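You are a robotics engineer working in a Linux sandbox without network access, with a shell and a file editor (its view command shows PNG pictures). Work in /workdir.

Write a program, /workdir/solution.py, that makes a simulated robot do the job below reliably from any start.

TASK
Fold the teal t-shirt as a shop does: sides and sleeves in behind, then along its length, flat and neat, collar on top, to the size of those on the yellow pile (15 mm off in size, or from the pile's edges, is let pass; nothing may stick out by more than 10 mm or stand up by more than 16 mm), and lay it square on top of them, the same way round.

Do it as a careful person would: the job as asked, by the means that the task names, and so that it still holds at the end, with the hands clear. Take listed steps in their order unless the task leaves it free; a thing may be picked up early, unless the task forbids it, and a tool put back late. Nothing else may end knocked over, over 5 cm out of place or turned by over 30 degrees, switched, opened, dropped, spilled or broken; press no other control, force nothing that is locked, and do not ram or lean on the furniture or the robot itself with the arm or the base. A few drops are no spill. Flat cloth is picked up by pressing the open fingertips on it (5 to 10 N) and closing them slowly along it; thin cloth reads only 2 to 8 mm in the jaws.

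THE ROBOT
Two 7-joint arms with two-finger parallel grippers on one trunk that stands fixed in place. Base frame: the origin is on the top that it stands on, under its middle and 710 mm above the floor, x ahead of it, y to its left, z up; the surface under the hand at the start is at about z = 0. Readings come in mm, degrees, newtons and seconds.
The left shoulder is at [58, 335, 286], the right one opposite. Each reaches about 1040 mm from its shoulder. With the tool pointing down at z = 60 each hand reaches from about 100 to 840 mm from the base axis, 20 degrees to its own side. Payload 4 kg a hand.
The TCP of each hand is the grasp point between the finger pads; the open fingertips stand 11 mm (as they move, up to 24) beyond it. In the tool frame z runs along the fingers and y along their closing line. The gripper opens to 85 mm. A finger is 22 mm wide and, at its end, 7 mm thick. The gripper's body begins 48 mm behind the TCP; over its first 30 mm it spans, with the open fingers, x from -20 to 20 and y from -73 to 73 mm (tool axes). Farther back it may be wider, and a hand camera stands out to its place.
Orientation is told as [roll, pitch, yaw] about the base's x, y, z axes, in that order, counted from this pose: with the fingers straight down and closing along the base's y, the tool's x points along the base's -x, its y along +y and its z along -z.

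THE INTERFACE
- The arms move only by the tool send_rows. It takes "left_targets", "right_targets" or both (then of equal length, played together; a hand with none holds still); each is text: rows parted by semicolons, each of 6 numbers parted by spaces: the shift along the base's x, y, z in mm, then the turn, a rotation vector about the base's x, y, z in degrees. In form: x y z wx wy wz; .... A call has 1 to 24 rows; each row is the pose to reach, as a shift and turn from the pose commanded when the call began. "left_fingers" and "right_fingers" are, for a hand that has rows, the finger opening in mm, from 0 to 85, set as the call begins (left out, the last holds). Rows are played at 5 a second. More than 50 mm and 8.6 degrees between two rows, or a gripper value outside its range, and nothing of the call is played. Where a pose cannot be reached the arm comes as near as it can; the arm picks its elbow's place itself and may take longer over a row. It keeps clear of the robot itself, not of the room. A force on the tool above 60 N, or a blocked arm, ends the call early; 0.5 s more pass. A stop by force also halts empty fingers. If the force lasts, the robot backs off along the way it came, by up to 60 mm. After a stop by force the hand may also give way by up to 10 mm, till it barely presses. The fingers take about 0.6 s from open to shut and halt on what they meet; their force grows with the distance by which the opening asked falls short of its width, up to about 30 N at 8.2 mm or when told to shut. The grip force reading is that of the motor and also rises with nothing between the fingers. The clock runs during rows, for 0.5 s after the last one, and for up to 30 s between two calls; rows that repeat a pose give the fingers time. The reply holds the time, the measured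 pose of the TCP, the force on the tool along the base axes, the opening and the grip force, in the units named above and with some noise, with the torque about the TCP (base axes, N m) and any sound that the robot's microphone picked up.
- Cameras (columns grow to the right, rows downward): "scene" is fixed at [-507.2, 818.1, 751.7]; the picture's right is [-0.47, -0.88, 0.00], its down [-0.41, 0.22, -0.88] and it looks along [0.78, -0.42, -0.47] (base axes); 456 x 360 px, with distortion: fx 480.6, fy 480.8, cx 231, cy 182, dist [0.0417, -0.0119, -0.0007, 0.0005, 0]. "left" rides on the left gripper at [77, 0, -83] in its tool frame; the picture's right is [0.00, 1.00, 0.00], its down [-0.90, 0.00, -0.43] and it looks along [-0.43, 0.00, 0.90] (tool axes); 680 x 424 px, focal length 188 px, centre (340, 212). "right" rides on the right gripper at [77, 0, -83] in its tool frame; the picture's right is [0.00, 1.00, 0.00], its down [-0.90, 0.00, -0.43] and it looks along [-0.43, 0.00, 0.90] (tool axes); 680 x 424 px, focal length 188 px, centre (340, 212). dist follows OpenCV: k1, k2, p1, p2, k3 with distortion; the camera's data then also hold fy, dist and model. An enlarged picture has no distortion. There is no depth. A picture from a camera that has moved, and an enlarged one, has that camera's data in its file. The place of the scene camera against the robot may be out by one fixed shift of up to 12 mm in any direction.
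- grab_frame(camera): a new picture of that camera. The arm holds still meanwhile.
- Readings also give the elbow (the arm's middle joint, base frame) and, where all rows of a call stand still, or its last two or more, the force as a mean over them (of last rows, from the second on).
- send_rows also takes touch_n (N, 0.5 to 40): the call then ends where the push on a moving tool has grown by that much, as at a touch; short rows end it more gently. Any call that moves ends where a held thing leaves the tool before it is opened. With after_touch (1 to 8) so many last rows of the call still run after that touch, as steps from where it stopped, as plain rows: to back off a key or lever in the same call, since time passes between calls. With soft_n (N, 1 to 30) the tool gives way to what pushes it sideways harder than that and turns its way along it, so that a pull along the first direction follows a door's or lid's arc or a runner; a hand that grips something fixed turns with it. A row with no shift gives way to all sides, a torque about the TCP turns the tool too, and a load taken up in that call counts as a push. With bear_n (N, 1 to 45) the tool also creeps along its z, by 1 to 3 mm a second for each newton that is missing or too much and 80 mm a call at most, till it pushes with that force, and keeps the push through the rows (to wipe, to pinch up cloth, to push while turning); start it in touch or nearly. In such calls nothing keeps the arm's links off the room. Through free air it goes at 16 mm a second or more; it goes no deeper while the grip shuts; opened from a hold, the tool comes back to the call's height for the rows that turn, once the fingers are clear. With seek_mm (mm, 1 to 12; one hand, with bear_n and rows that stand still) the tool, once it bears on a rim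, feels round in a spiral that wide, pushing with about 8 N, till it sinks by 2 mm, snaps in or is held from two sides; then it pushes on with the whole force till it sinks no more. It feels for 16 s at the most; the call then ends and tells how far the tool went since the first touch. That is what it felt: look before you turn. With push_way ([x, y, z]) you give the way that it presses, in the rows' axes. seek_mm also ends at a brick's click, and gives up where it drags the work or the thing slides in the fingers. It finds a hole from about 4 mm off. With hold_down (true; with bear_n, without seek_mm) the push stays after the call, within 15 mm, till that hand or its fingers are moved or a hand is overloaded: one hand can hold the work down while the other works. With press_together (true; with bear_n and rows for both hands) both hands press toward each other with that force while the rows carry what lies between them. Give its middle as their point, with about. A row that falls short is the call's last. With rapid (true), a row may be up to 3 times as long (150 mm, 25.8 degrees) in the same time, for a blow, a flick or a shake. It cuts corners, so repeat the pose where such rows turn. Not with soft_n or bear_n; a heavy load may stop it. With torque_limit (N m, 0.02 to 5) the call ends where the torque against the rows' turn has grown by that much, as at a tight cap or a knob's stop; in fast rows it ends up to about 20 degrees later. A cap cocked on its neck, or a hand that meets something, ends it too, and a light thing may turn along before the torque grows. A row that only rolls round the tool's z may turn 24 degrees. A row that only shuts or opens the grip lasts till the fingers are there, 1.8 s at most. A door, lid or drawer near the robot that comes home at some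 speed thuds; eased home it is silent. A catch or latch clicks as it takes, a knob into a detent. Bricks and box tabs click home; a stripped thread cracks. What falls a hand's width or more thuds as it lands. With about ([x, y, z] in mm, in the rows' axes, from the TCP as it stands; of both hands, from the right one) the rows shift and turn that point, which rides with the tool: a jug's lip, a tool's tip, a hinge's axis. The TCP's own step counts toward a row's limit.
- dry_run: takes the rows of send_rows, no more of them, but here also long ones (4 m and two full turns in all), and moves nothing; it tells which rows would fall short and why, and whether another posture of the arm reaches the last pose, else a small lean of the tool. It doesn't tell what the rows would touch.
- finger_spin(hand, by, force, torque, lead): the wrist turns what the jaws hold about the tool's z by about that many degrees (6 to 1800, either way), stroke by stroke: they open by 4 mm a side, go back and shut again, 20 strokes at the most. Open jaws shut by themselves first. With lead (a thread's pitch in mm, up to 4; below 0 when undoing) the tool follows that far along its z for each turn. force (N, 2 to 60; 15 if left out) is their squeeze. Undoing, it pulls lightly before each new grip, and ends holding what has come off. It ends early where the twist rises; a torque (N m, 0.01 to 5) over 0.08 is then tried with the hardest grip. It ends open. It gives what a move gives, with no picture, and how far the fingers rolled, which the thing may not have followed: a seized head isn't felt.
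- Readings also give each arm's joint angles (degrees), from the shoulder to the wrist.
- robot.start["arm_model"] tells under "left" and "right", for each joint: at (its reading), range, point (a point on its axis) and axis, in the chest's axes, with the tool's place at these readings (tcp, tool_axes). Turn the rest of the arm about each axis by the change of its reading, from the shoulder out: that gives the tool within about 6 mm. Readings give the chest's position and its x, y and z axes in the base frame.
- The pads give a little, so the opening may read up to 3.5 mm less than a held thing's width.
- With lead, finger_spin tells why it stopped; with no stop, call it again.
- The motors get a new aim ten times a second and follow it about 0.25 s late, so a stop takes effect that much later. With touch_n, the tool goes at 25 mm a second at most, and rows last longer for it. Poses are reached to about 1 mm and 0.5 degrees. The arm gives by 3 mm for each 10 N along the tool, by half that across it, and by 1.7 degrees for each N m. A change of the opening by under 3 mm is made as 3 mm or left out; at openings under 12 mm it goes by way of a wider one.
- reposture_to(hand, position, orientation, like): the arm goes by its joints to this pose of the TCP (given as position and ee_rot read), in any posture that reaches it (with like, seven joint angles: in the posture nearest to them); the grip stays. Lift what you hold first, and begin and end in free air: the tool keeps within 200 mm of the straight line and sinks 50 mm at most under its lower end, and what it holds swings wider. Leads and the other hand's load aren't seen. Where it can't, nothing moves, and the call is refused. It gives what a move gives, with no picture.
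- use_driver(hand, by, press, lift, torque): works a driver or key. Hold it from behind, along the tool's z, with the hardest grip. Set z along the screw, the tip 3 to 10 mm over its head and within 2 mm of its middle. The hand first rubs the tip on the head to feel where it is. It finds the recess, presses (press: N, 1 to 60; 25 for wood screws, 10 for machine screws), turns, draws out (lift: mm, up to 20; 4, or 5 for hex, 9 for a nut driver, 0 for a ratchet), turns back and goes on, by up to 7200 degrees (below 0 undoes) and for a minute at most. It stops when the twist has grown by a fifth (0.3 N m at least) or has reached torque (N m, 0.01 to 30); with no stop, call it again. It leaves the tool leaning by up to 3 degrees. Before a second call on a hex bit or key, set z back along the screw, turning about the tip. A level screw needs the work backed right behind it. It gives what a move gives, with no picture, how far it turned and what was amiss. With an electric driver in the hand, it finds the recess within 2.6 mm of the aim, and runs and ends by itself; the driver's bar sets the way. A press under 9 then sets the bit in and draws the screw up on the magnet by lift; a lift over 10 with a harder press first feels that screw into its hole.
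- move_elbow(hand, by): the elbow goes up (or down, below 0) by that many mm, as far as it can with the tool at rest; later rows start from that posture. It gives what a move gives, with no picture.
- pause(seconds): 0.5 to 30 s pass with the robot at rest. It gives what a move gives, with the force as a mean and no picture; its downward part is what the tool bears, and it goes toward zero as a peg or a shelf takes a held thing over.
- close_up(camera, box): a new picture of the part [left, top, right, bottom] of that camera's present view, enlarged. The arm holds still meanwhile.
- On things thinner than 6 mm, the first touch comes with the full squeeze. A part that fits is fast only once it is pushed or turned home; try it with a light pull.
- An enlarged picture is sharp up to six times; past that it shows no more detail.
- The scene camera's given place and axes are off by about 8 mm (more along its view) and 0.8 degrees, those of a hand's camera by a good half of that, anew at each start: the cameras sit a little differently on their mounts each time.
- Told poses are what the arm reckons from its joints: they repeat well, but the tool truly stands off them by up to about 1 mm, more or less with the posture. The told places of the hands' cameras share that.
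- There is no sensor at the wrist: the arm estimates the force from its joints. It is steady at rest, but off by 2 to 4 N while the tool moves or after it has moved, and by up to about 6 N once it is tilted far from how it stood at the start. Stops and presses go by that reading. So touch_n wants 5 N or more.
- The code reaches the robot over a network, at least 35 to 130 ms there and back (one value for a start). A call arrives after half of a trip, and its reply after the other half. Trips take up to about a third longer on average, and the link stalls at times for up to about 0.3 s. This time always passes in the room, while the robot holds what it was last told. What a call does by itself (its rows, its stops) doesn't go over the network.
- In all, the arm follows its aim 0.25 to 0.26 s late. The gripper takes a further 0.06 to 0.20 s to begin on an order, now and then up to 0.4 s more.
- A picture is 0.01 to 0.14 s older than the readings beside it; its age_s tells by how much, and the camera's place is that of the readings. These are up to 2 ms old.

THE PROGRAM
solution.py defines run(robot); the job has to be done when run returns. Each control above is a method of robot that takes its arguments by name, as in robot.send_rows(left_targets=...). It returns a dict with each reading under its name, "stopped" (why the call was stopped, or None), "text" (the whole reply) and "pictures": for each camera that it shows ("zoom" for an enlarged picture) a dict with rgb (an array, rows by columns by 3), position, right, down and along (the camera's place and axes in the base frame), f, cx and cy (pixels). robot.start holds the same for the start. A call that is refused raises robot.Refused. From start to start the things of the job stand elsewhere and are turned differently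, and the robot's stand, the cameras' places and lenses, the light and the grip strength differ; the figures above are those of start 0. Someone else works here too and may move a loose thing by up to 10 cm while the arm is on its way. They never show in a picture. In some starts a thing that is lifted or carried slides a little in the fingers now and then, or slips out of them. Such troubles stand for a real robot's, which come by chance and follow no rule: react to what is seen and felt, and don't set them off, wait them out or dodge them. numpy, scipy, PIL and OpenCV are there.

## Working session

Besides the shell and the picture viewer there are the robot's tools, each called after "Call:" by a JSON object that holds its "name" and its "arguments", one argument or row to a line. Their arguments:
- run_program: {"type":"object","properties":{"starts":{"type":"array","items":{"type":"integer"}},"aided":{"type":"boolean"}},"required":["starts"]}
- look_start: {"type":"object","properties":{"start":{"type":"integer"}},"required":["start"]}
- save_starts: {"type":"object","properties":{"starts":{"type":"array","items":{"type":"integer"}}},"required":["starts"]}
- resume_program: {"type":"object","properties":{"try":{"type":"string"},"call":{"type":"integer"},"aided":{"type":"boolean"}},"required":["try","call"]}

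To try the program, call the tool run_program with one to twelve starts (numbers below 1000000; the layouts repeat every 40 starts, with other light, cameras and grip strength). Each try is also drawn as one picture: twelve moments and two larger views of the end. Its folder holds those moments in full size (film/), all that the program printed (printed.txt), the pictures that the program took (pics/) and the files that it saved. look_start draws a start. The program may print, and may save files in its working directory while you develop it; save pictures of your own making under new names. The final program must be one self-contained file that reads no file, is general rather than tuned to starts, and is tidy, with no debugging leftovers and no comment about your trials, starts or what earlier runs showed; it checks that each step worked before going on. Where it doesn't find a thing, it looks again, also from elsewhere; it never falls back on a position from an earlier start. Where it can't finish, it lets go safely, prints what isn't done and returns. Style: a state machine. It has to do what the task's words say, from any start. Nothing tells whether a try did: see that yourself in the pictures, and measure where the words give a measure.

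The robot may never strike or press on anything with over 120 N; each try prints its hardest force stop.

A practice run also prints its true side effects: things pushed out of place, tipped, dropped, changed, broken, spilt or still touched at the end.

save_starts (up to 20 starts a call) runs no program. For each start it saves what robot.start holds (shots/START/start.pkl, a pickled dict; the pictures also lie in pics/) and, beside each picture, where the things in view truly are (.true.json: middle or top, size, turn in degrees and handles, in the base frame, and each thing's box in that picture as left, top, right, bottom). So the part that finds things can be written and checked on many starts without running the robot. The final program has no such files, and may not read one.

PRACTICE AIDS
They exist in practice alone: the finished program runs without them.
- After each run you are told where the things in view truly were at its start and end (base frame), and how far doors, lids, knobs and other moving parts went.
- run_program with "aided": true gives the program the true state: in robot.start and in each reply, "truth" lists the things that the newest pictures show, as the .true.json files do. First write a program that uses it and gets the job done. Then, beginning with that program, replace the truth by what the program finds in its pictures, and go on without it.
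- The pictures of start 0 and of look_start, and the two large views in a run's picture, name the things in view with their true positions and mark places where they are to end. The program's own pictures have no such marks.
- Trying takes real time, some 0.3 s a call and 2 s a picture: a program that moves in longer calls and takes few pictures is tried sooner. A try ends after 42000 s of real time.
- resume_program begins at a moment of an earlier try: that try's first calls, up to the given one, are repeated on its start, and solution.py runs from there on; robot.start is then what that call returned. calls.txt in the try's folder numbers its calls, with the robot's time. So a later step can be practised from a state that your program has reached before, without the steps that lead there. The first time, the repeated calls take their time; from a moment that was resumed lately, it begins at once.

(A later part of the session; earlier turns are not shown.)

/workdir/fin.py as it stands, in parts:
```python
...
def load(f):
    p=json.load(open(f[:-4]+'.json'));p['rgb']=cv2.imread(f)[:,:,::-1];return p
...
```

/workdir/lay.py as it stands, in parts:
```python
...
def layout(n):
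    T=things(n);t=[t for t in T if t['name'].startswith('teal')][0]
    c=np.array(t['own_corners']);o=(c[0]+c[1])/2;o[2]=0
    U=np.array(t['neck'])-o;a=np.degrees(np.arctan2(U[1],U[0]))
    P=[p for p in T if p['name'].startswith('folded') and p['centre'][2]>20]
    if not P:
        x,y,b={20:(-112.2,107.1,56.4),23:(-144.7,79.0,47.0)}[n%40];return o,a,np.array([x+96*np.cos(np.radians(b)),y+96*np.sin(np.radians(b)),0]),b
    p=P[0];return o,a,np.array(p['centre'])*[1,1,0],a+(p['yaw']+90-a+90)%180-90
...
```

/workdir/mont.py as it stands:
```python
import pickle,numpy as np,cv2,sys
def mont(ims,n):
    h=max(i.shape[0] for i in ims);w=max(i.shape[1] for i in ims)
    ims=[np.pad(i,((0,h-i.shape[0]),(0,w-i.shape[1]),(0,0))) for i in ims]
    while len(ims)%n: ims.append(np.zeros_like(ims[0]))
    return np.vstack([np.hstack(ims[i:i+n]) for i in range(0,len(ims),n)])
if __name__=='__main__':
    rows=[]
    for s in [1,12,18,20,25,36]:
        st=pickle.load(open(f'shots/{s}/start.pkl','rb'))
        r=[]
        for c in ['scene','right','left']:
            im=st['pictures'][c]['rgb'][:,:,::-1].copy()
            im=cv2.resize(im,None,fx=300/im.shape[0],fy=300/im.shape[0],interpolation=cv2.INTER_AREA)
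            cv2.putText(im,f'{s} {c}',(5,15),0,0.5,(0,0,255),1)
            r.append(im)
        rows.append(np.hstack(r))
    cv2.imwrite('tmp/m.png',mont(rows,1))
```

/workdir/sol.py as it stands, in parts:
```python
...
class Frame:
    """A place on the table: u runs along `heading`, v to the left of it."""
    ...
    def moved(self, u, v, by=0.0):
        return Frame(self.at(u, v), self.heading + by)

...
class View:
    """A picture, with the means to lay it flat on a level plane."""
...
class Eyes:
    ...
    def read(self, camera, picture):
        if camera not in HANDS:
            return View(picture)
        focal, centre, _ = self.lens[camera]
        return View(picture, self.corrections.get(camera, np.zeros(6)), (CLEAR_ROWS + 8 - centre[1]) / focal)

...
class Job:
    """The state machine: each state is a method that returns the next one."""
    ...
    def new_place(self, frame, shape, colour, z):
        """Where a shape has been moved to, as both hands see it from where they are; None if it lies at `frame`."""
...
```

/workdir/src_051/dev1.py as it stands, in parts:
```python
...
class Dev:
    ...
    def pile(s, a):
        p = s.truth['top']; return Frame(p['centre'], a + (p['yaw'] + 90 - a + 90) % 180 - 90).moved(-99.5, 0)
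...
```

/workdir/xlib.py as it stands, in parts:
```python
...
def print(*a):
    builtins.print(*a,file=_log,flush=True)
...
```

View /workdir/tmp/m.png

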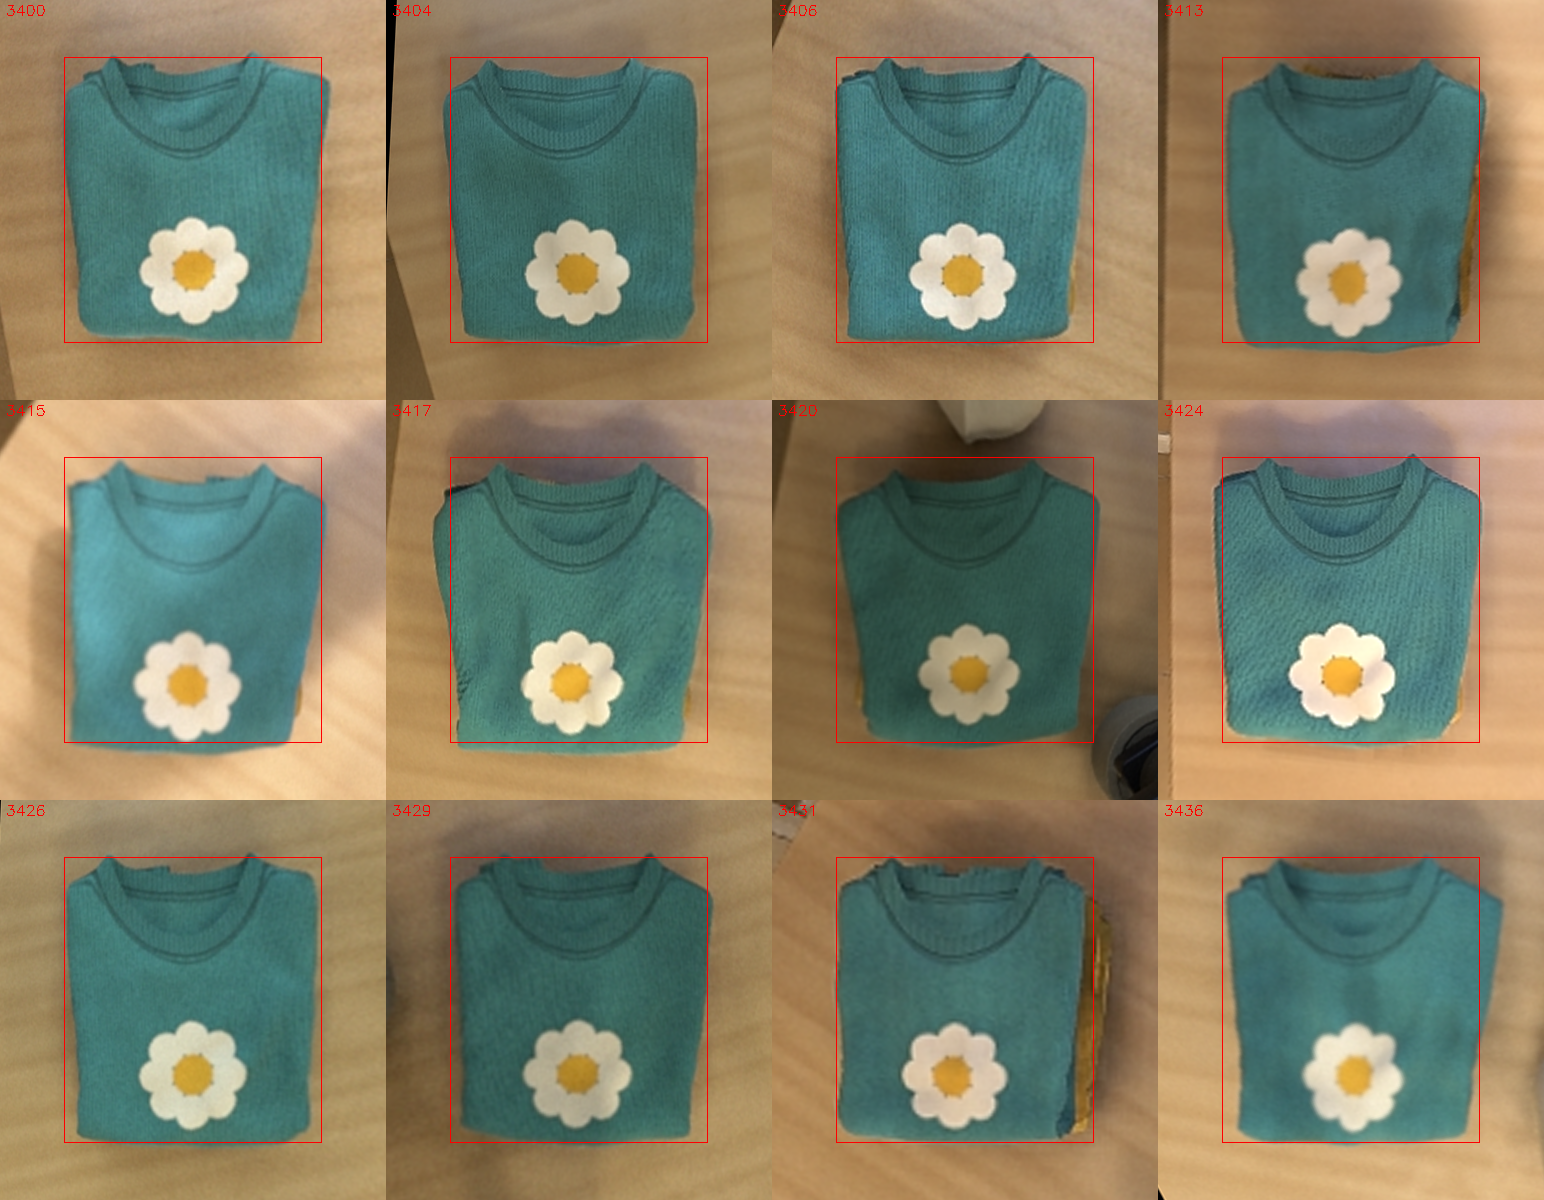

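```bash
cd /workdir; for f in runs/048*/log.txt; do python - "$f" <<'E'
import sys,re
L=open(sys.argv[1]).read();b=[x for x in L.split('STATE ') if x.startswith('check_packet')]
print(sys.argv[1][5:18],[re.findall(r"'top_z': ([\d.]+)",x)[:1] for x in b])
E
done; python wid.py '051*'; cat runs/051_start3424/calls.txt | cut -c1-90 | sed -n '45,66p'; ls runs/051_start3424/pics runs/051_start3424
```

```text
048_start2321 [['76.0'], ['76.0'], ['74.0']]
048_start2328 [['69.0'], ['69.0'], ['69.0']]
048_start2330 [['69.0'], ['69.0'], ['70.0']]
048_start2362 [['71.0'], ['71.0'], ['71.0']]
048_start2369 [['71.0'], ['71.0'], ['71.0']]
048_start2372 [['72.0'], ['71.0'], ['71.0']]
048_start2405 [['70.0'], ['70.0'], ['70.0']]
048_start2418 [['69.0'], ['70.0'], ['68.0']]
048_start2427 [['71.0'], ['71.0'], ['70.0']]
048_start2451 [['72.0']]
048_start2459 [['70.0'], ['70.0'], ['70.0']]
048_start2465 [['70.0']]
runs/051_start3406 zero-size array to reduction operation maximum which has no identity
[[3400.   -62.5  -65.6  -68.6  150.   154.6  160.5  154.   183. ]
 [3404.   -62.2  -65.6  -68.7  151.8  156.3  160.9  160.   175. ]
 [3413.   -61.3  -63.2  -63.9  147.1  153.1  157.5  152.   178. ]
 [3415.   -62.7  -65.5  -69.6  147.1  157.6  162.1  152.   178. ]
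 [3417.   -62.8  -66.5  -70.   150.2  157.7  163.7  154.   191. ]
 [3424.   -61.7  -64.8  -69.4  150.2  159.2  172.7  157.   184. ]
 [3426.   -61.   -66.3  -69.8  153.3  159.3  160.6  160.   173. ]
 [3429.   -60.2  -65.9  -69.9  151.7  157.6  160.6  157.   177. ]
 [3431.   -64.3  -66.2  -68.3  150.1  154.6  156.   161.   168. ]
 [3436.   -63.   -65.4  -70.5  153.4  157.8  160.5  159.   190. ]]
[3419.5  -62.2  -65.5  -68.9  150.5  156.8  161.5  156.6  179.7]
[11.2  1.1  0.9  1.8  2.1  2.   4.3  3.2  6.9]
[[ 1.    0.28  0.1   0.13  0.28  0.22 -0.16 -0.05]
 [ 0.28  1.    0.79 -0.53 -0.44  0.04 -0.46  0.06]
 [ 0.1   0.79  1.   -0.61 -0.79 -0.37 -0.38 -0.29]
 [ 0.13 -0.53 -0.61  1.    0.51  0.04  0.78  0.08]
 [ 0.28 -0.44 -0.79  0.51  1.    0.66  0.27  0.28]
 [ 0.22  0.04 -0.37  0.04  0.66  1.   -0.11  0.48]
 [-0.16 -0.46 -0.38  0.78  0.27 -0.11  1.   -0.39]
 [-0.05  0.06 -0.29  0.08  0.28  0.48 -0.39  1.  ]]
45 186.5 s reposture_to
46 186.6 s grab_frame
47 186.7 s grab_frame
48 188.1 s send_rows
49 195.0 s send_rows
50 201.1 s send_rows
51 202.6 s send_rows
52 205.7 s reposture_to
53 205.7 s grab_frame
54 217.7 s reposture_to
55 229.1 s reposture_to
56 230.7 s send_rows
57 230.8 s grab_frame
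58 230.8 s grab_frame
59 231.6 s send_rows
60 233.0 s send_rows
61 235.7 s send_rows
62 236.7 s send_rows
63 239.1 s send_rows
64 242.2 s send_rows
65 242.3 s grab_frame
66 242.3 s grab_frame
runs/051_start3424:
calls.txt
film
film.png
pics
printed.txt
solution.py

runs/051_start3424/pics:
000_left.json
000_left.png
000_right.json
000_right.png
000_scene.json
000_scene.png
003_left.json
003_left.png
006_left.json
006_left.png
008_left.json
008_left.png
014_left.json
014_left.png
015_right.json
015_right.png
031_left.json
031_left.png
038_left.json
038_left.png
039_right.json
039_right.png
055_left.json
055_left.png
058_left.json
058_left.png
061_left.json
061_left.png
062_right.json
062_right.png
069_left.json
069_left.png
075_left.json
075_left.png
076_right.json
076_right.png
083_left.json
083_left.png
084_right.json
084_right.png
122_left.json
122_left.png
129_left.json
129_left.png
```

View /workdir/runs/051_start3436/film.png

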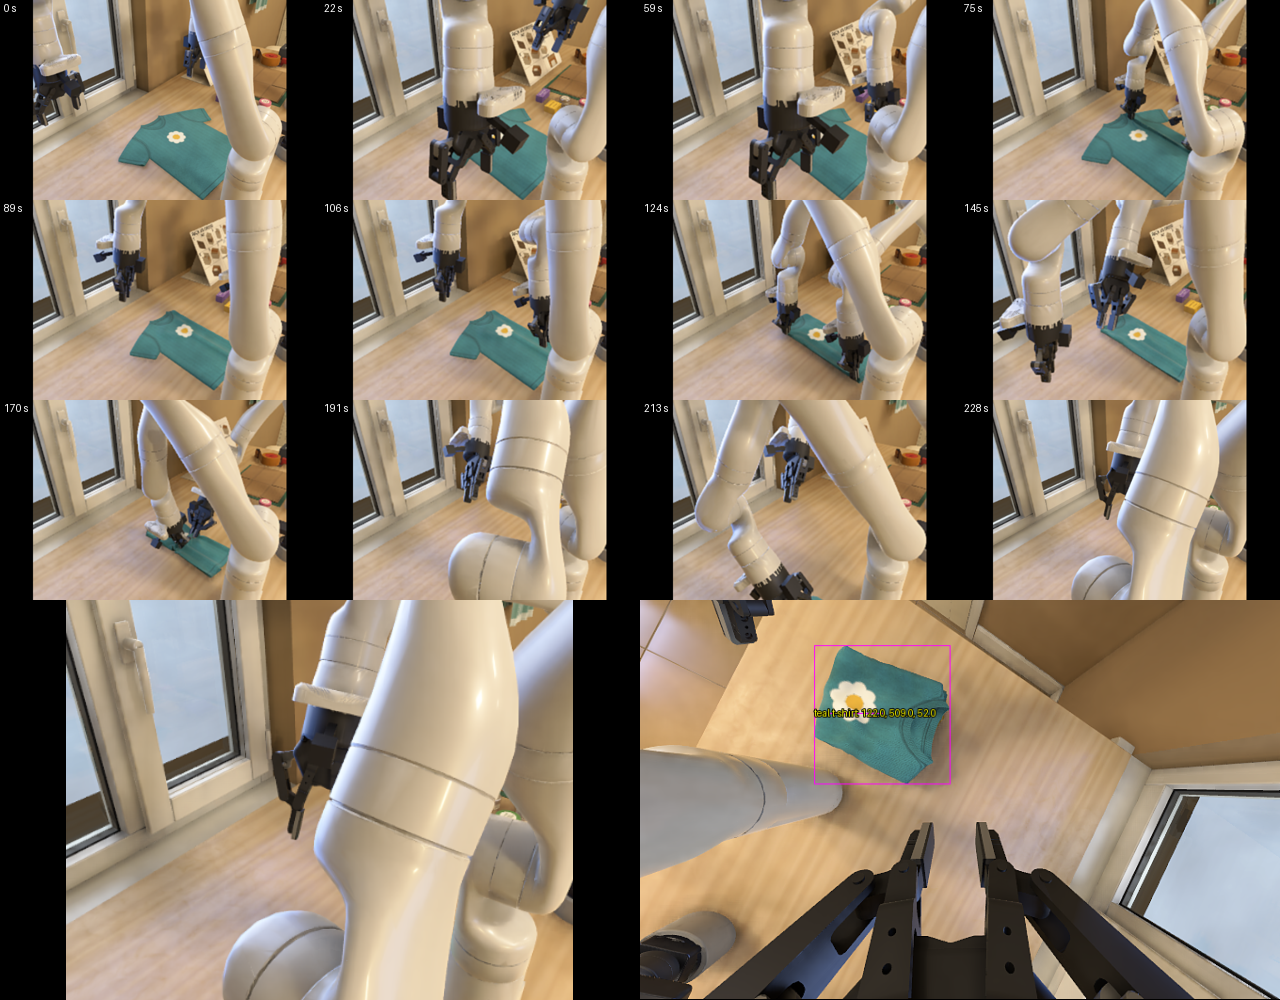

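```bash
cd /workdir; cat > npt.py <<'E'
import glob,os,numpy as np,sol as S,lay
from fin import load
sl=(S.CLEAR_ROWS+8-212)/188
for n in (3424,3431,3406,3415,3417):
    d=f'runs/051_start{n}';o,a,pc,b=lay.layout(n);pile=S.Frame(pc,b).moved(-S.PILE_MIDDLE,0)
    fs=sorted(f for f in glob.glob(d+'/pics/*.png') if not os.path.basename(f).startswith('000'))
    num=[int(os.path.basename(f)[:3]) for f in fs]
    pairs=[(fs[i],fs[i+1]) for i in range(len(fs)-1) if num[i+1]==num[i]+1 and 'left' in fs[i] and 'right' in fs[i+1]]
    pr=pairs[2];V={h:S.View(load(f),clear_slope=sl) for h,f in zip(S.HANDS,pr)}
    job=S.Job.__new__(S.Job);job.eyes=type('E',(),{'take':staticmethod(lambda h:V[h])})
    res=[]
    for by in [(0,0,0),(40,0,0),(-40,0,0),(0,40,0),(0,-40,0),(70,20,12),(-70,70,0),(0,-100,0),(100,0,0)]:
        r=job.new_place(pile.moved(*by),S.PILE,S.YELLOW,S.PILE_RIM);res.append('-' if r is None else 'moved')
    print(n,len(pairs),os.path.basename(pr[0]),res)
E
python npt.py
```

```text
3424 5 061_left.png ['-', 'moved', 'moved', 'moved', 'moved', 'moved', 'moved', 'moved', 'moved']
3431 5 063_left.png ['-', 'moved', 'moved', 'moved', 'moved', 'moved', 'moved', 'moved', 'moved']
3406 5 067_left.png ['-', 'moved', 'moved', 'moved', 'moved', 'moved', 'moved', 'moved', 'moved']
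3415 5 060_left.png ['-', 'moved', 'moved', 'moved', 'moved', 'moved', 'moved', 'moved', 'moved']
3417 5 061_left.png ['-', 'moved', 'moved', 'moved', 'moved', 'moved', 'moved', 'moved', 'moved']
```

Call:
{"name": "run_program", "arguments": {
  "starts": [3456,3462,3468,3470,3472,3474,3475,3477,3478,3479,3473,3463]
}}

```text
start 3456: the program ran to its end; ended at 231 s after 90 calls; force stops 0; side effects: none; picture: runs/052_start3456/film.png
truly, at the start (base frame, mm): teal t-shirt middle [343.0, 239.0, 2.0], its own corners (two of the hem, then the upper outer ends) [[136.0, 387.0, 2.0], [139.0, 86.0, 2.0], [446.0, 10.0, 3.0], [441.0, 470.0, 3.0]], the middle of its top edge [523.0, 241.0, 2.0], 100% lying open; yellow shampoo bar box middle [330.0, -93.0, 15.0], turned -93.0 degrees; folded yellow t-shirt middle [206.0, 634.0, 30.0], turned -95.0 degrees; folded yellow t-shirt middle [200.0, 639.0, 10.0], turned -97.0 degrees; green curl butter jar middle [240.0, -100.0, 21.0], turned -97.0 degrees; purple scalp oil box middle [410.0, -160.0, 17.0], turned -88.0 degrees; silver edge balm tin middle [310.0, -185.0, 14.0], turned -81.0 degrees; pink hair mask jar middle [220.0, -185.0, 21.0], turned -86.0 degrees
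truly, at the end (base frame, mm): teal t-shirt middle [199.0, 631.0, 51.0], its own corners (two of the hem, then the upper outer ends) [[310.0, 656.0, 49.0], [287.0, 587.0, 49.0], [255.0, 659.0, 50.0], [225.0, 578.0, 54.0]], the middle of its top edge [290.0, 628.0, 48.0], 28% lying open; folded yellow t-shirt middle [206.0, 634.0, 30.0], turned -95.0 degrees; folded yellow t-shirt middle [200.0, 639.0, 10.0], turned -97.0 degrees
truly, parts that move: window handle turns from 0 (shut) to 90 (open) degrees: 0 at the start, 0 to 0 on the way, 0 at the end
The teal shirt lies folded on the yellow pile, within 8 mm of its outline.

start 3462: the program ran to its end; ended at 231 s after 92 calls; force stops 0; side effects: none; picture: runs/052_start3462/film.png
truly, at the start (base frame, mm): teal t-shirt middle [400.0, 190.0, 2.0], its own corners (two of the hem, then the upper outer ends) [[174.0, 307.0, 2.0], [221.0, 9.0, 3.0], [535.0, -22.0, 3.0], [464.0, 433.0, 3.0]], the middle of its top edge [578.0, 217.0, 2.0], 100% lying open; yellow shampoo bar box middle [330.0, -143.0, 15.0], turned -93.0 degrees; green curl butter jar middle [240.0, -150.0, 21.0], turned -97.0 degrees; purple scalp oil box middle [410.0, -210.0, 17.0], turned -88.0 degrees; silver edge balm tin middle [310.0, -235.0, 14.0], turned -81.0 degrees; folded yellow t-shirt middle [194.0, 557.0, 30.0], turned -116.0 degrees; pink hair mask jar middle [220.0, -235.0, 21.0], turned -86.0 degrees; folded yellow t-shirt middle [186.0, 563.0, 10.0], turned -119.0 degrees
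truly, at the end (base frame, mm): teal t-shirt middle [184.0, 558.0, 52.0], its own corners (two of the hem, then the upper outer ends) [[276.0, 528.0, 53.0], [247.0, 484.0, 49.0], [248.0, 556.0, 52.0], [191.0, 502.0, 55.0]], the middle of its top edge [274.0, 518.0, 54.0], 28% lying open; folded yellow t-shirt middle [194.0, 557.0, 30.0], turned -116.0 degrees; folded yellow t-shirt middle [186.0, 563.0, 10.0], turned -119.0 degrees
truly, parts that move: brown carton left top flap turns from 90 (shut) to 0 (open) degrees: 0 at the start, 0 to 0 on the way, 0 at the end; brown carton left wall turns from 90 (shut) to 0 (open) degrees: 2 at the start, 2 to 2 on the way, 2 at the end; brown carton front top flap turns from 90 (shut) to 0 (open) degrees: 0 at the start, 0 to 0 on the way, 0 at the end; brown carton left bottom flap turns from 90 (shut) to 0 (open) degrees: 0 at the start, 0 to 0 on the way, 0 at the end
The teal shirt lies folded on the yellow pile, within 4 mm of its outline.

start 3468: the program ran to its end; ended at 220 s after 91 calls; force stops 0; side effects: none; picture: runs/052_start3468/film.png
truly, at the start (base frame, mm): teal t-shirt middle [523.0, 62.0, 2.0], its own corners (two of the hem, then the upper outer ends) [[393.0, -157.0, 2.0], [693.0, -127.0, 3.0], [742.0, 185.0, 3.0], [284.0, 139.0, 3.0]], the middle of its top edge [505.0, 241.0, 2.0], 100% lying open; window handle middle [394.0, 499.0, 367.0], turned to 0.0 degrees (shut 0.0, open 90.0); folded yellow t-shirt middle [198.0, -56.0, 30.0], turned -7.0 degrees; folded yellow t-shirt middle [193.0, -63.0, 10.0], turned -10.0 degrees; window sash middle [543.0, 572.0, 680.0], turned to 0.0 degrees (shut 0.0, open 80.0)
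truly, at the end (base frame, mm): teal t-shirt middle [198.0, -68.0, 51.0], its own corners (two of the hem, then the upper outer ends) [[182.0, 35.0, 55.0], [233.0, 20.0, 50.0], [168.0, -19.0, 50.0], [250.0, -44.0, 55.0]], the middle of its top edge [203.0, 27.0, 57.0], 28% lying open; folded yellow t-shirt middle [198.0, -56.0, 30.0], turned -7.0 degrees; folded yellow t-shirt middle [193.0, -63.0, 10.0], turned -10.0 degrees
truly, parts that move: window handle turns from 0 (shut) to 90 (open) degrees: 0 at the start, 0 to 0 on the way, 0 at the end; window sash turns from 0 (shut) to 80 (open) degrees: 0 at the start, 0 to 0 on the way, 0 at the end
The teal shirt lies folded on the yellow pile, within 4 mm of its outline.

start 3470: the program ran to its end; ended at 239 s after 90 calls; force stops 0; side effects: none; picture: runs/052_start3470/film.png
truly, at the start (base frame, mm): teal t-shirt middle [373.0, 203.0, 2.0], its own corners (two of the hem, then the upper outer ends) [[153.0, 331.0, 2.0], [185.0, 32.0, 2.0], [498.0, -15.0, 3.0], [448.0, 443.0, 3.0]], the middle of its top edge [552.0, 223.0, 2.0], 100% lying open; folded yellow t-shirt middle [288.0, 599.0, 30.0], turned -100.0 degrees; folded yellow t-shirt middle [281.0, 605.0, 10.0], turned -102.0 degrees; yellow shampoo bar box middle [280.0, -143.0, 15.0], turned -93.0 degrees; purple scalp oil box middle [360.0, -210.0, 17.0], turned -88.0 degrees; green curl butter jar middle [190.0, -150.0, 21.0], turned -97.0 degrees; silver edge balm tin middle [260.0, -235.0, 14.0], turned -81.0 degrees; pink hair mask jar middle [170.0, -235.0, 21.0], turned -86.0 degrees
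truly, at the end (base frame, mm): teal t-shirt middle [279.0, 603.0, 52.0], its own corners (two of the hem, then the upper outer ends) [[384.0, 620.0, 55.0], [370.0, 587.0, 54.0], [323.0, 623.0, 49.0], [301.0, 550.0, 61.0]], the middle of its top edge [368.0, 585.0, 57.0], 27% lying open; folded yellow t-shirt middle [288.0, 599.0, 30.0], turned -100.0 degrees; folded yellow t-shirt middle [281.0, 605.0, 10.0], turned -102.0 degrees; window handle middle [749.0, 306.0, 367.0], turned to 0.0 degrees (shut 0.0, open 90.0)
truly, parts that move: window handle turns from 0 (shut) to 90 (open) degrees: 0 at the start, 0 to 0 on the way, 0 at the end
The teal shirt lies folded on the yellow pile, within 5 mm of its outline.

start 3472: the program ran to its end; ended at 228 s after 91 calls; force stops 0; side effects: none; picture: runs/052_start3472/film.png
truly, at the start (base frame, mm): teal t-shirt middle [512.0, 59.0, 2.0], its own corners (two of the hem, then the upper outer ends) [[362.0, -147.0, 2.0], [663.0, -146.0, 2.0], [742.0, 160.0, 3.0], [281.0, 159.0, 3.0]], the middle of its top edge [511.0, 239.0, 2.0], 100% lying open; window handle middle [394.0, 499.0, 367.0], turned to 0.0 degrees (shut 0.0, open 90.0); folded yellow t-shirt middle [197.0, -102.0, 30.0], turned -12.0 degrees; folded yellow t-shirt middle [191.0, -109.0, 10.0], turned -14.0 degrees; window sash middle [543.0, 572.0, 680.0], turned to 0.0 degrees (shut 0.0, open 80.0)
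truly, at the end (base frame, mm): teal t-shirt middle [195.0, -112.0, 52.0], its own corners (two of the hem, then the upper outer ends) [[148.0, -4.0, 55.0], [232.0, -24.0, 49.0], [160.0, -64.0, 49.0], [254.0, -100.0, 55.0]], the middle of its top edge [211.0, -17.0, 47.0], 28% lying open; folded yellow t-shirt middle [197.0, -102.0, 30.0], turned -12.0 degrees; folded yellow t-shirt middle [191.0, -109.0, 10.0], turned -14.0 degrees
truly, parts that move: window handle turns from 0 (shut) to 90 (open) degrees: 0 at the start, 0 to 0 on the way, 0 at the end; window sash turns from 0 (shut) to 80 (open) degrees: 0 at the start, 0 to 0 on the way, 0 at the end
The teal shirt lies folded on the yellow pile, within 14 mm of its outline.

start 3474: the program ran to its end; ended at 210 s after 91 calls; force stops 0; side effects: none; picture: runs/052_start3474/film.png
truly, at the start (base frame, mm): teal t-shirt middle [425.0, -9.0, 2.0], its own corners (two of the hem, then the upper outer ends) [[202.0, 113.0, 2.0], [242.0, -185.0, 3.0], [556.0, -223.0, 3.0], [494.0, 233.0, 3.0]], the middle of its top edge [603.0, 16.0, 2.0], 100% lying open; folded yellow t-shirt middle [275.0, 347.0, 30.0], turned -81.0 degrees; yellow shampoo bar box middle [330.0, -343.0, 15.0], turned -93.0 degrees; folded yellow t-shirt middle [268.0, 354.0, 10.0], turned -84.0 degrees; purple scalp oil box middle [410.0, -410.0, 17.0], turned -88.0 degrees; green curl butter jar middle [240.0, -350.0, 21.0], turned -97.0 degrees; window handle middle [799.0, 106.0, 367.0], turned to 0.0 degrees (shut 0.0, open 90.0); silver edge balm tin middle [310.0, -435.0, 14.0], turned -81.0 degrees
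truly, at the end (base frame, mm): teal t-shirt middle [267.0, 345.0, 53.0], its own corners (two of the hem, then the upper outer ends) [[357.0, 379.0, 56.0], [348.0, 359.0, 59.0], [329.0, 384.0, 53.0], [311.0, 305.0, 56.0]], the middle of its top edge [361.0, 362.0, 58.0], 27% lying open; folded yellow t-shirt middle [275.0, 347.0, 30.0], turned -81.0 degrees; folded yellow t-shirt middle [268.0, 354.0, 10.0], turned -84.0 degrees
truly, parts that move: window handle turns from 0 (shut) to 90 (open) degrees: 0 at the start, 0 to 0 on the way, 0 at the end
The teal shirt lies folded on the yellow pile, within 4 mm of its outline.

start 3475: the program ran to its end; ended at 237 s after 92 calls; force stops 0; side effects: none; picture: runs/052_start3475/film.png
truly, at the start (base frame, mm): teal t-shirt middle [352.0, 197.0, 2.0], its own corners (two of the hem, then the upper outer ends) [[136.0, 332.0, 2.0], [159.0, 31.0, 3.0], [470.0, -25.0, 3.0], [435.0, 434.0, 3.0]], the middle of its top edge [531.0, 211.0, 2.0], 100% lying open; folded yellow t-shirt middle [227.0, 554.0, 30.0], turned -118.0 degrees; folded yellow t-shirt middle [218.0, 562.0, 10.0], turned -121.0 degrees; yellow shampoo bar box middle [330.0, -143.0, 15.0], turned -93.0 degrees; green curl butter jar middle [240.0, -150.0, 21.0], turned -97.0 degrees; purple scalp oil box middle [410.0, -210.0, 17.0], turned -88.0 degrees
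truly, at the end (base frame, mm): teal t-shirt middle [219.0, 549.0, 52.0], its own corners (two of the hem, then the upper outer ends) [[323.0, 528.0, 54.0], [280.0, 480.0, 50.0], [279.0, 554.0, 49.0], [215.0, 488.0, 54.0]], the middle of its top edge [300.0, 499.0, 52.0], 27% lying open; folded yellow t-shirt middle [227.0, 554.0, 30.0], turned -118.0 degrees; folded yellow t-shirt middle [218.0, 562.0, 10.0], turned -121.0 degrees
The teal shirt lies folded on the yellow pile, within 13 mm of its outline.

start 3477: the program ran to its end; ended at 227 s after 98 calls; force stops 0; side effects: none; picture: runs/052_start3477/film.png
truly, at the start (base frame, mm): teal t-shirt middle [240.0, -80.0, 2.0], its own corners (two of the hem, then the upper outer ends) [[376.0, 135.0, 2.0], [76.0, 114.0, 3.0], [18.0, -197.0, 3.0], [477.0, -164.0, 3.0]], the middle of its top edge [253.0, -259.0, 2.0], 100% lying open; window handle middle [307.0, -498.0, 367.0], turned to 0.0 degrees (shut 0.0, open 90.0); folded yellow t-shirt middle [573.0, 120.0, 30.0], turned -157.0 degrees; folded yellow t-shirt middle [579.0, 129.0, 10.0], turned -159.0 degrees
truly, at the end (base frame, mm): teal t-shirt middle [571.0, 128.0, 53.0], its own corners (two of the hem, then the upper outer ends) [[643.0, 57.0, 48.0], [599.0, 31.0, 48.0], [634.0, 126.0, 50.0], [538.0, 72.0, 56.0]], the middle of its top edge [610.0, 45.0, 48.0], 26% lying open; folded yellow t-shirt middle [574.0, 120.0, 30.0], turned -157.0 degrees; folded yellow t-shirt middle [579.0, 129.0, 10.0], turned -159.0 degrees
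truly, parts that move: window handle turns from 0 (shut) to 90 (open) degrees: 0 at the start, 0 to 0 on the way, 0 at the end
The teal shirt lies folded on the yellow pile, within 8 mm of its outline.

start 3478: the program ran to its end; ended at 231 s after 90 calls; force stops 0; side effects: none; picture: runs/052_start3478/film.png
truly, at the start (base frame, mm): teal t-shirt middle [360.0, 199.0, 2.0], its own corners (two of the hem, then the upper outer ends) [[134.0, 315.0, 2.0], [181.0, 18.0, 2.0], [495.0, -13.0, 3.0], [424.0, 442.0, 3.0]], the middle of its top edge [538.0, 227.0, 2.0], 100% lying open; yellow shampoo bar box middle [330.0, -143.0, 15.0], turned -93.0 degrees; green curl butter jar middle [240.0, -150.0, 21.0], turned -97.0 degrees; purple scalp oil box middle [410.0, -210.0, 17.0], turned -88.0 degrees; folded yellow t-shirt middle [168.0, 534.0, 30.0], turned -114.0 degrees; silver edge balm tin middle [310.0, -235.0, 14.0], turned -81.0 degrees; folded yellow t-shirt middle [160.0, 540.0, 10.0], turned -116.0 degrees; pink hair mask jar middle [220.0, -235.0, 21.0], turned -86.0 degrees; window handle middle [799.0, 306.0, 367.0], turned to 0.0 degrees (shut 0.0, open 90.0)
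truly, at the end (base frame, mm): teal t-shirt middle [162.0, 534.0, 52.0], its own corners (two of the hem, then the upper outer ends) [[263.0, 528.0, 49.0], [233.0, 461.0, 48.0], [202.0, 506.0, 51.0], [168.0, 479.0, 54.0]], the middle of its top edge [252.0, 506.0, 48.0], 27% lying open; window handle middle [799.0, 306.0, 367.0], turned to 0.0 degrees (shut 0.0, open 90.0); folded yellow t-shirt middle [168.0, 534.0, 30.0], turned -114.0 degrees; folded yellow t-shirt middle [160.0, 540.0, 10.0], turned -116.0 degrees
truly, parts that move: window handle turns from 0 (shut) to 90 (open) degrees: 0 at the start, 0 to 0 on the way, 0 at the end; brown carton left top flap turns from 90 (shut) to 0 (open) degrees: 0 at the start, 0 to 0 on the way, 0 at the end; brown carton left wall turns from 90 (shut) to 0 (open) degrees: 2 at the start, 2 to 2 on the way, 2 at the end
The teal shirt lies folded on the yellow pile, within 4 mm of its outline.

start 3479: the program ran to its end; ended at 251 s after 91 calls; force stops 0; side effects: none; picture: runs/052_start3479/film.png
truly, at the start (base frame, mm): teal t-shirt middle [395.0, 282.0, 2.0], its own corners (two of the hem, then the upper outer ends) [[165.0, 391.0, 2.0], [222.0, 96.0, 3.0], [537.0, 75.0, 3.0], [451.0, 527.0, 3.0]], the middle of its top edge [572.0, 315.0, 2.0], 100% lying open; yellow shampoo bar box middle [330.0, -43.0, 15.0], turned -93.0 degrees; green curl butter jar middle [240.0, -50.0, 21.0], turned -97.0 degrees; purple scalp oil box middle [410.0, -110.0, 17.0], turned -88.0 degrees; silver edge balm tin middle [310.0, -135.0, 14.0], turned -81.0 degrees; pink hair mask jar middle [220.0, -135.0, 21.0], turned -86.0 degrees; folded yellow t-shirt middle [253.0, 681.0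, 30.0], turned -100.0 degrees; folded yellow t-shirt middle [246.0, 687.0, 10.0], turned -102.0 degrees
truly, at the end (base frame, mm): teal t-shirt middle [241.0, 685.0, 53.0], its own corners (two of the hem, then the upper outer ends) [[356.0, 699.0, 53.0], [324.0, 650.0, 55.0], [284.0, 726.0, 50.0], [255.0, 624.0, 53.0]], the middle of its top edge [336.0, 671.0, 52.0], 26% lying open; folded yellow t-shirt middle [253.0, 681.0, 30.0], turned -100.0 degrees; folded yellow t-shirt middle [246.0, 687.0, 10.0], turned -102.0 degrees
truly, parts that move: brown carton left wall turns from 90 (shut) to 0 (open) degrees: 2 at the start, 2 to 2 on the way, 2 at the end
The teal shirt lies folded on the yellow pile, within 13 mm of its outline.

start 3473: the program ran to its end; ended at 327 s after 108 calls; force stops 0; side effects: none; picture: runs/052_start3473/film.png
truly, at the start (base frame, mm): teal t-shirt middle [408.0, 294.0, 2.0], its own corners (two of the hem, then the upper outer ends) [[202.0, 443.0, 2.0], [204.0, 142.0, 2.0], [511.0, 65.0, 3.0], [507.0, 525.0, 3.0]], the middle of its top edge [588.0, 295.0, 2.0], 100% lying open; yellow shampoo bar box middle [330.0, -43.0, 15.0], turned -93.0 degrees; purple scalp oil box middle [410.0, -110.0, 17.0], turned -88.0 degrees; green curl butter jar middle [240.0, -50.0, 21.0], turned -97.0 degrees; silver edge balm tin middle [310.0, -135.0, 14.0], turned -81.0 degrees; pink hair mask jar middle [220.0, -135.0, 21.0], turned -86.0 degrees; folded yellow t-shirt middle [175.0, 650.0, 30.0], turned -67.0 degrees; brown carton left top flap middle [395.0, -290.0, 10.0], turned to 0.0 degrees (shut 90.0, open 0.0); brown carton left wall middle [310.0, -290.0, 10.0], turned to 2.0 degrees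 (shut 90.0, open 0.0); brown carton front top flap middle [399.0, -320.0, 4.0], turned to 0.0 degrees (shut 90.0, open 0.0); brown carton left bottom flap middle [225.0, -290.0, 10.0], turned to 0.0 degrees (shut 90.0, open 0.0); brown carton middle [310.0, -320.0, 4.0], turned -90.0 degrees; brown carton front bottom flap middle [221.0, -320.0, 4.0], turned to 0.0 degrees (shut 90.0, open 0.0)
truly, at the end (base frame, mm): teal t-shirt middle [164.0, 640.0, 52.0], its own corners (two of the hem, then the upper outer ends) [[245.0, 702.0, 55.0], [258.0, 660.0, 54.0], [177.0, 697.0, 50.0], [208.0, 598.0, 53.0]], the middle of its top edge [253.0, 674.0, 53.0], 26% lying open; folded yellow t-shirt middle [178.0, 645.0, 30.0], turned -65.0 degrees; folded yellow t-shirt middle [172.0, 643.0, 10.0], turned -69.0 degrees
truly, parts that move: brown carton left top flap turns from 90 (shut) to 0 (open) degrees: 0 at the start, 0 to 0 on the way, 0 at the end; brown carton left wall turns from 90 (shut) to 0 (open) degrees: 2 at the start, 2 to 2 on the way, 2 at the end; brown carton front top flap turns from 90 (shut) to 0 (open) degrees: 0 at the start, 0 to 0 on the way, 0 at the end; brown carton left bottom flap turns from 90 (shut) to 0 (open) degrees: 0 at the start, 0 to 0 on the way, 0 at the end; brown carton front bottom flap turns from 90 (shut) to 0 (open) degrees: 0 at the start, 0 to 0 on the way, 0 at the end; window handle turns from 0 (shut) to 90 (open) degrees: 0 at the start, 0 to 0 on the way, 0 at the end
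The teal shirt lies folded on the yellow pile, within 10 mm of its outline.

start 3463: the program ran to its end; ended at 262 s after 94 calls; force stops 0; side effects: none; picture: runs/052_start3463/film.png
truly, at the start (base frame, mm): teal t-shirt middle [289.0, 7.0, 2.0], its own corners (two of the hem, then the upper outer ends) [[44.0, -63.0, 2.0], [282.0, -248.0, 2.0], [532.0, -54.0, 3.0], [168.0, 227.0, 3.0]], the middle of its top edge [399.0, 149.0, 2.0], 100% lying open; window handle middle [489.0, 357.0, 367.0], turned to 0.0 degrees (shut 0.0, open 90.0); yellow shampoo bar box middle [476.0, -292.0, 15.0], turned -48.0 degrees; purple scalp oil box middle [580.0, -283.0, 17.0], turned -43.0 degrees; green curl butter jar middle [417.0, -361.0, 21.0], turned -52.0 degrees; silver edge balm tin middle [527.0, -371.0, 14.0], turned -36.0 degrees; pink hair mask jar middle [463.0, -435.0, 21.0], turned -41.0 degrees; window sash middle [647.0, 304.0, 680.0], turned to 0.0 degrees (shut 0.0, open 80.0)
truly, at the end (base frame, mm): teal t-shirt middle [-85.0, 142.0, 52.0], its own corners (two of the hem, then the upper outer ends) [[-32.0, 231.0, 54.0], [7.0, 192.0, 48.0], [-88.0, 197.0, 50.0], [-30.0, 127.0, 54.0]], the middle of its top edge [-30.0, 216.0, 55.0], 27% lying open; folded yellow t-shirt middle [-81.0, 149.0, 30.0], turned -42.0 degrees; folded yellow t-shirt middle [-88.0, 148.0, 10.0], turned -44.0 degrees
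truly, parts that move: window handle turns from 0 (shut) to 90 (open) degrees: 0 at the start, 0 to 0 on the way, 0 at the end; window sash turns from 0 (shut) to 80 (open) degrees: 0 at the start, 0 to 0 on the way, 0 at the end
The teal shirt lies folded on the yellow pile, within 2 mm of its outline.
```

```bash
cd /workdir; cmp solution.py tmp/solution_051.py && echo same; python - <<'E'
s=open('fin.py').read()
if '3473:' not in s:
    s=s.replace("ENDS={","ENDS={3473:(178,645,-65),3463:(-81,149,-42),")
open('fin.py','w').write(s)
E
python fin.py '052*'
```

```text
same
3456 views 2 crease +2 collar +2 right +9 left -2 | dlen +4 dwid +7 widths [154. 163. 175. 185. 185.] | ile, within 8 mm of its outline.
3462 views 2 crease +4 collar +1 right +7 left -6 | dlen +4 dwid +1 widths [160. 166. 174. 181. 173.] | ile, within 4 mm of its outline.
3463 views 2 crease -3 collar +1 right +0 left -1 | dlen -3 dwid -1 widths [157. 164. 173. 179. 178.] | ile, within 2 mm of its outline.
3468 views 2 crease +6 collar -4 right -1 left +1 | dlen +2 dwid +0 widths [162. 168. 175. 180. 175.] | ile, within 4 mm of its outline.
3470 views 2 crease +3 collar -1 right +0 left -5 | dlen +1 dwid -5 widths [158. 166. 172. 175. 164.] | ile, within 5 mm of its outline.
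3472 views 1 crease +2 collar +4 right -1 left +12 | dlen +6 dwid +11 widths [157. 164. 177. 188. 188.] | le, within 14 mm of its outline.
3473 views 0 crease -0 collar -8 right -17 left -1 | dlen -9 dwid -18 widths [149. 150. 155. 154. 141.] | le, within 10 mm of its outline.
3474 views 2 crease +1 collar +3 right +6 left -4 | dlen +3 dwid +2 widths [148. 162. 172. 181. 182.] | ile, within 4 mm of its outline.
3475 views 2 crease +4 collar +8 right +18 left -10 | dlen +11 dwid +8 widths [157. 164. 175. 181. 179.] | le, within 13 mm of its outline.
3477 views 2 crease +2 collar +4 right -8 left +1 | dlen +5 dwid -7 widths [148. 156. 165. 170. 170.] | ile, within 8 mm of its outline.
3478 views 2 crease -1 collar +4 right +1 left -3 | dlen +2 dwid -2 widths [156. 158. 167. 178. 176.] | ile, within 4 mm of its outline.
3479 views 2 crease +6 collar -1 right -7 left -6 | dlen +4 dwid -13 widths [159. 160. 165. 166. 164.] | le, within 13 mm of its outline.
n views crease collar right left | R,L at crease | R,L at shoulder | crease angle, rect angle
[[3456.     2.     1.5    2.5    9.    -2.   -75.    79.   -99.    88.    -3.8   -3. ]
 [3462.     2.     3.5    0.5    7.    -6.   -78.    82.   -97.    83.    -0.7   -0.6]
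 [3463.     2.    -3.5    0.5    0.    -1.   -77.    80.   -90.    89.    -2.     0. ]
 [3468.     2.     5.5   -3.5   -1.     1.   -79.    83.   -89.    91.     0.5    1.2]
 [3470.     2.     2.5   -1.5    0.    -5.   -78.    80.   -89.    85.    -0.9   -1.8]
 [3472.     1.     1.5    4.5   -1.    12.   -83.    74.   -89.   102.     2.8    3.9]
 [3474.     2.     0.5    2.5    6.    -4.   -73.    75.   -96.    86.    -0.7    0. ]
 [3475.     2.     3.5    7.5   18.   -10.   -78.    79.  -108.    74.    -4.9   -4.8]
 [3477.     2.     1.5    3.5   -8.     1.   -80.    68.   -80.    90.     3.6    5.8]
 [3478.     2.    -1.5    3.5    1.    -3.   -81.    75.   -91.    87.     0.6    2.3]
 [3479.     2.     5.5   -1.5   -7.    -6.   -77.    82.   -82.    82.    -3.1   -1.4]]
[  1.9   1.7   2.2  -2.1 -78.1  77.9 -91.8  87.   -0.8   0.2]
[2.6 3.  7.1 5.4 2.6 4.3 7.5 6.5 2.5 2.9]
```

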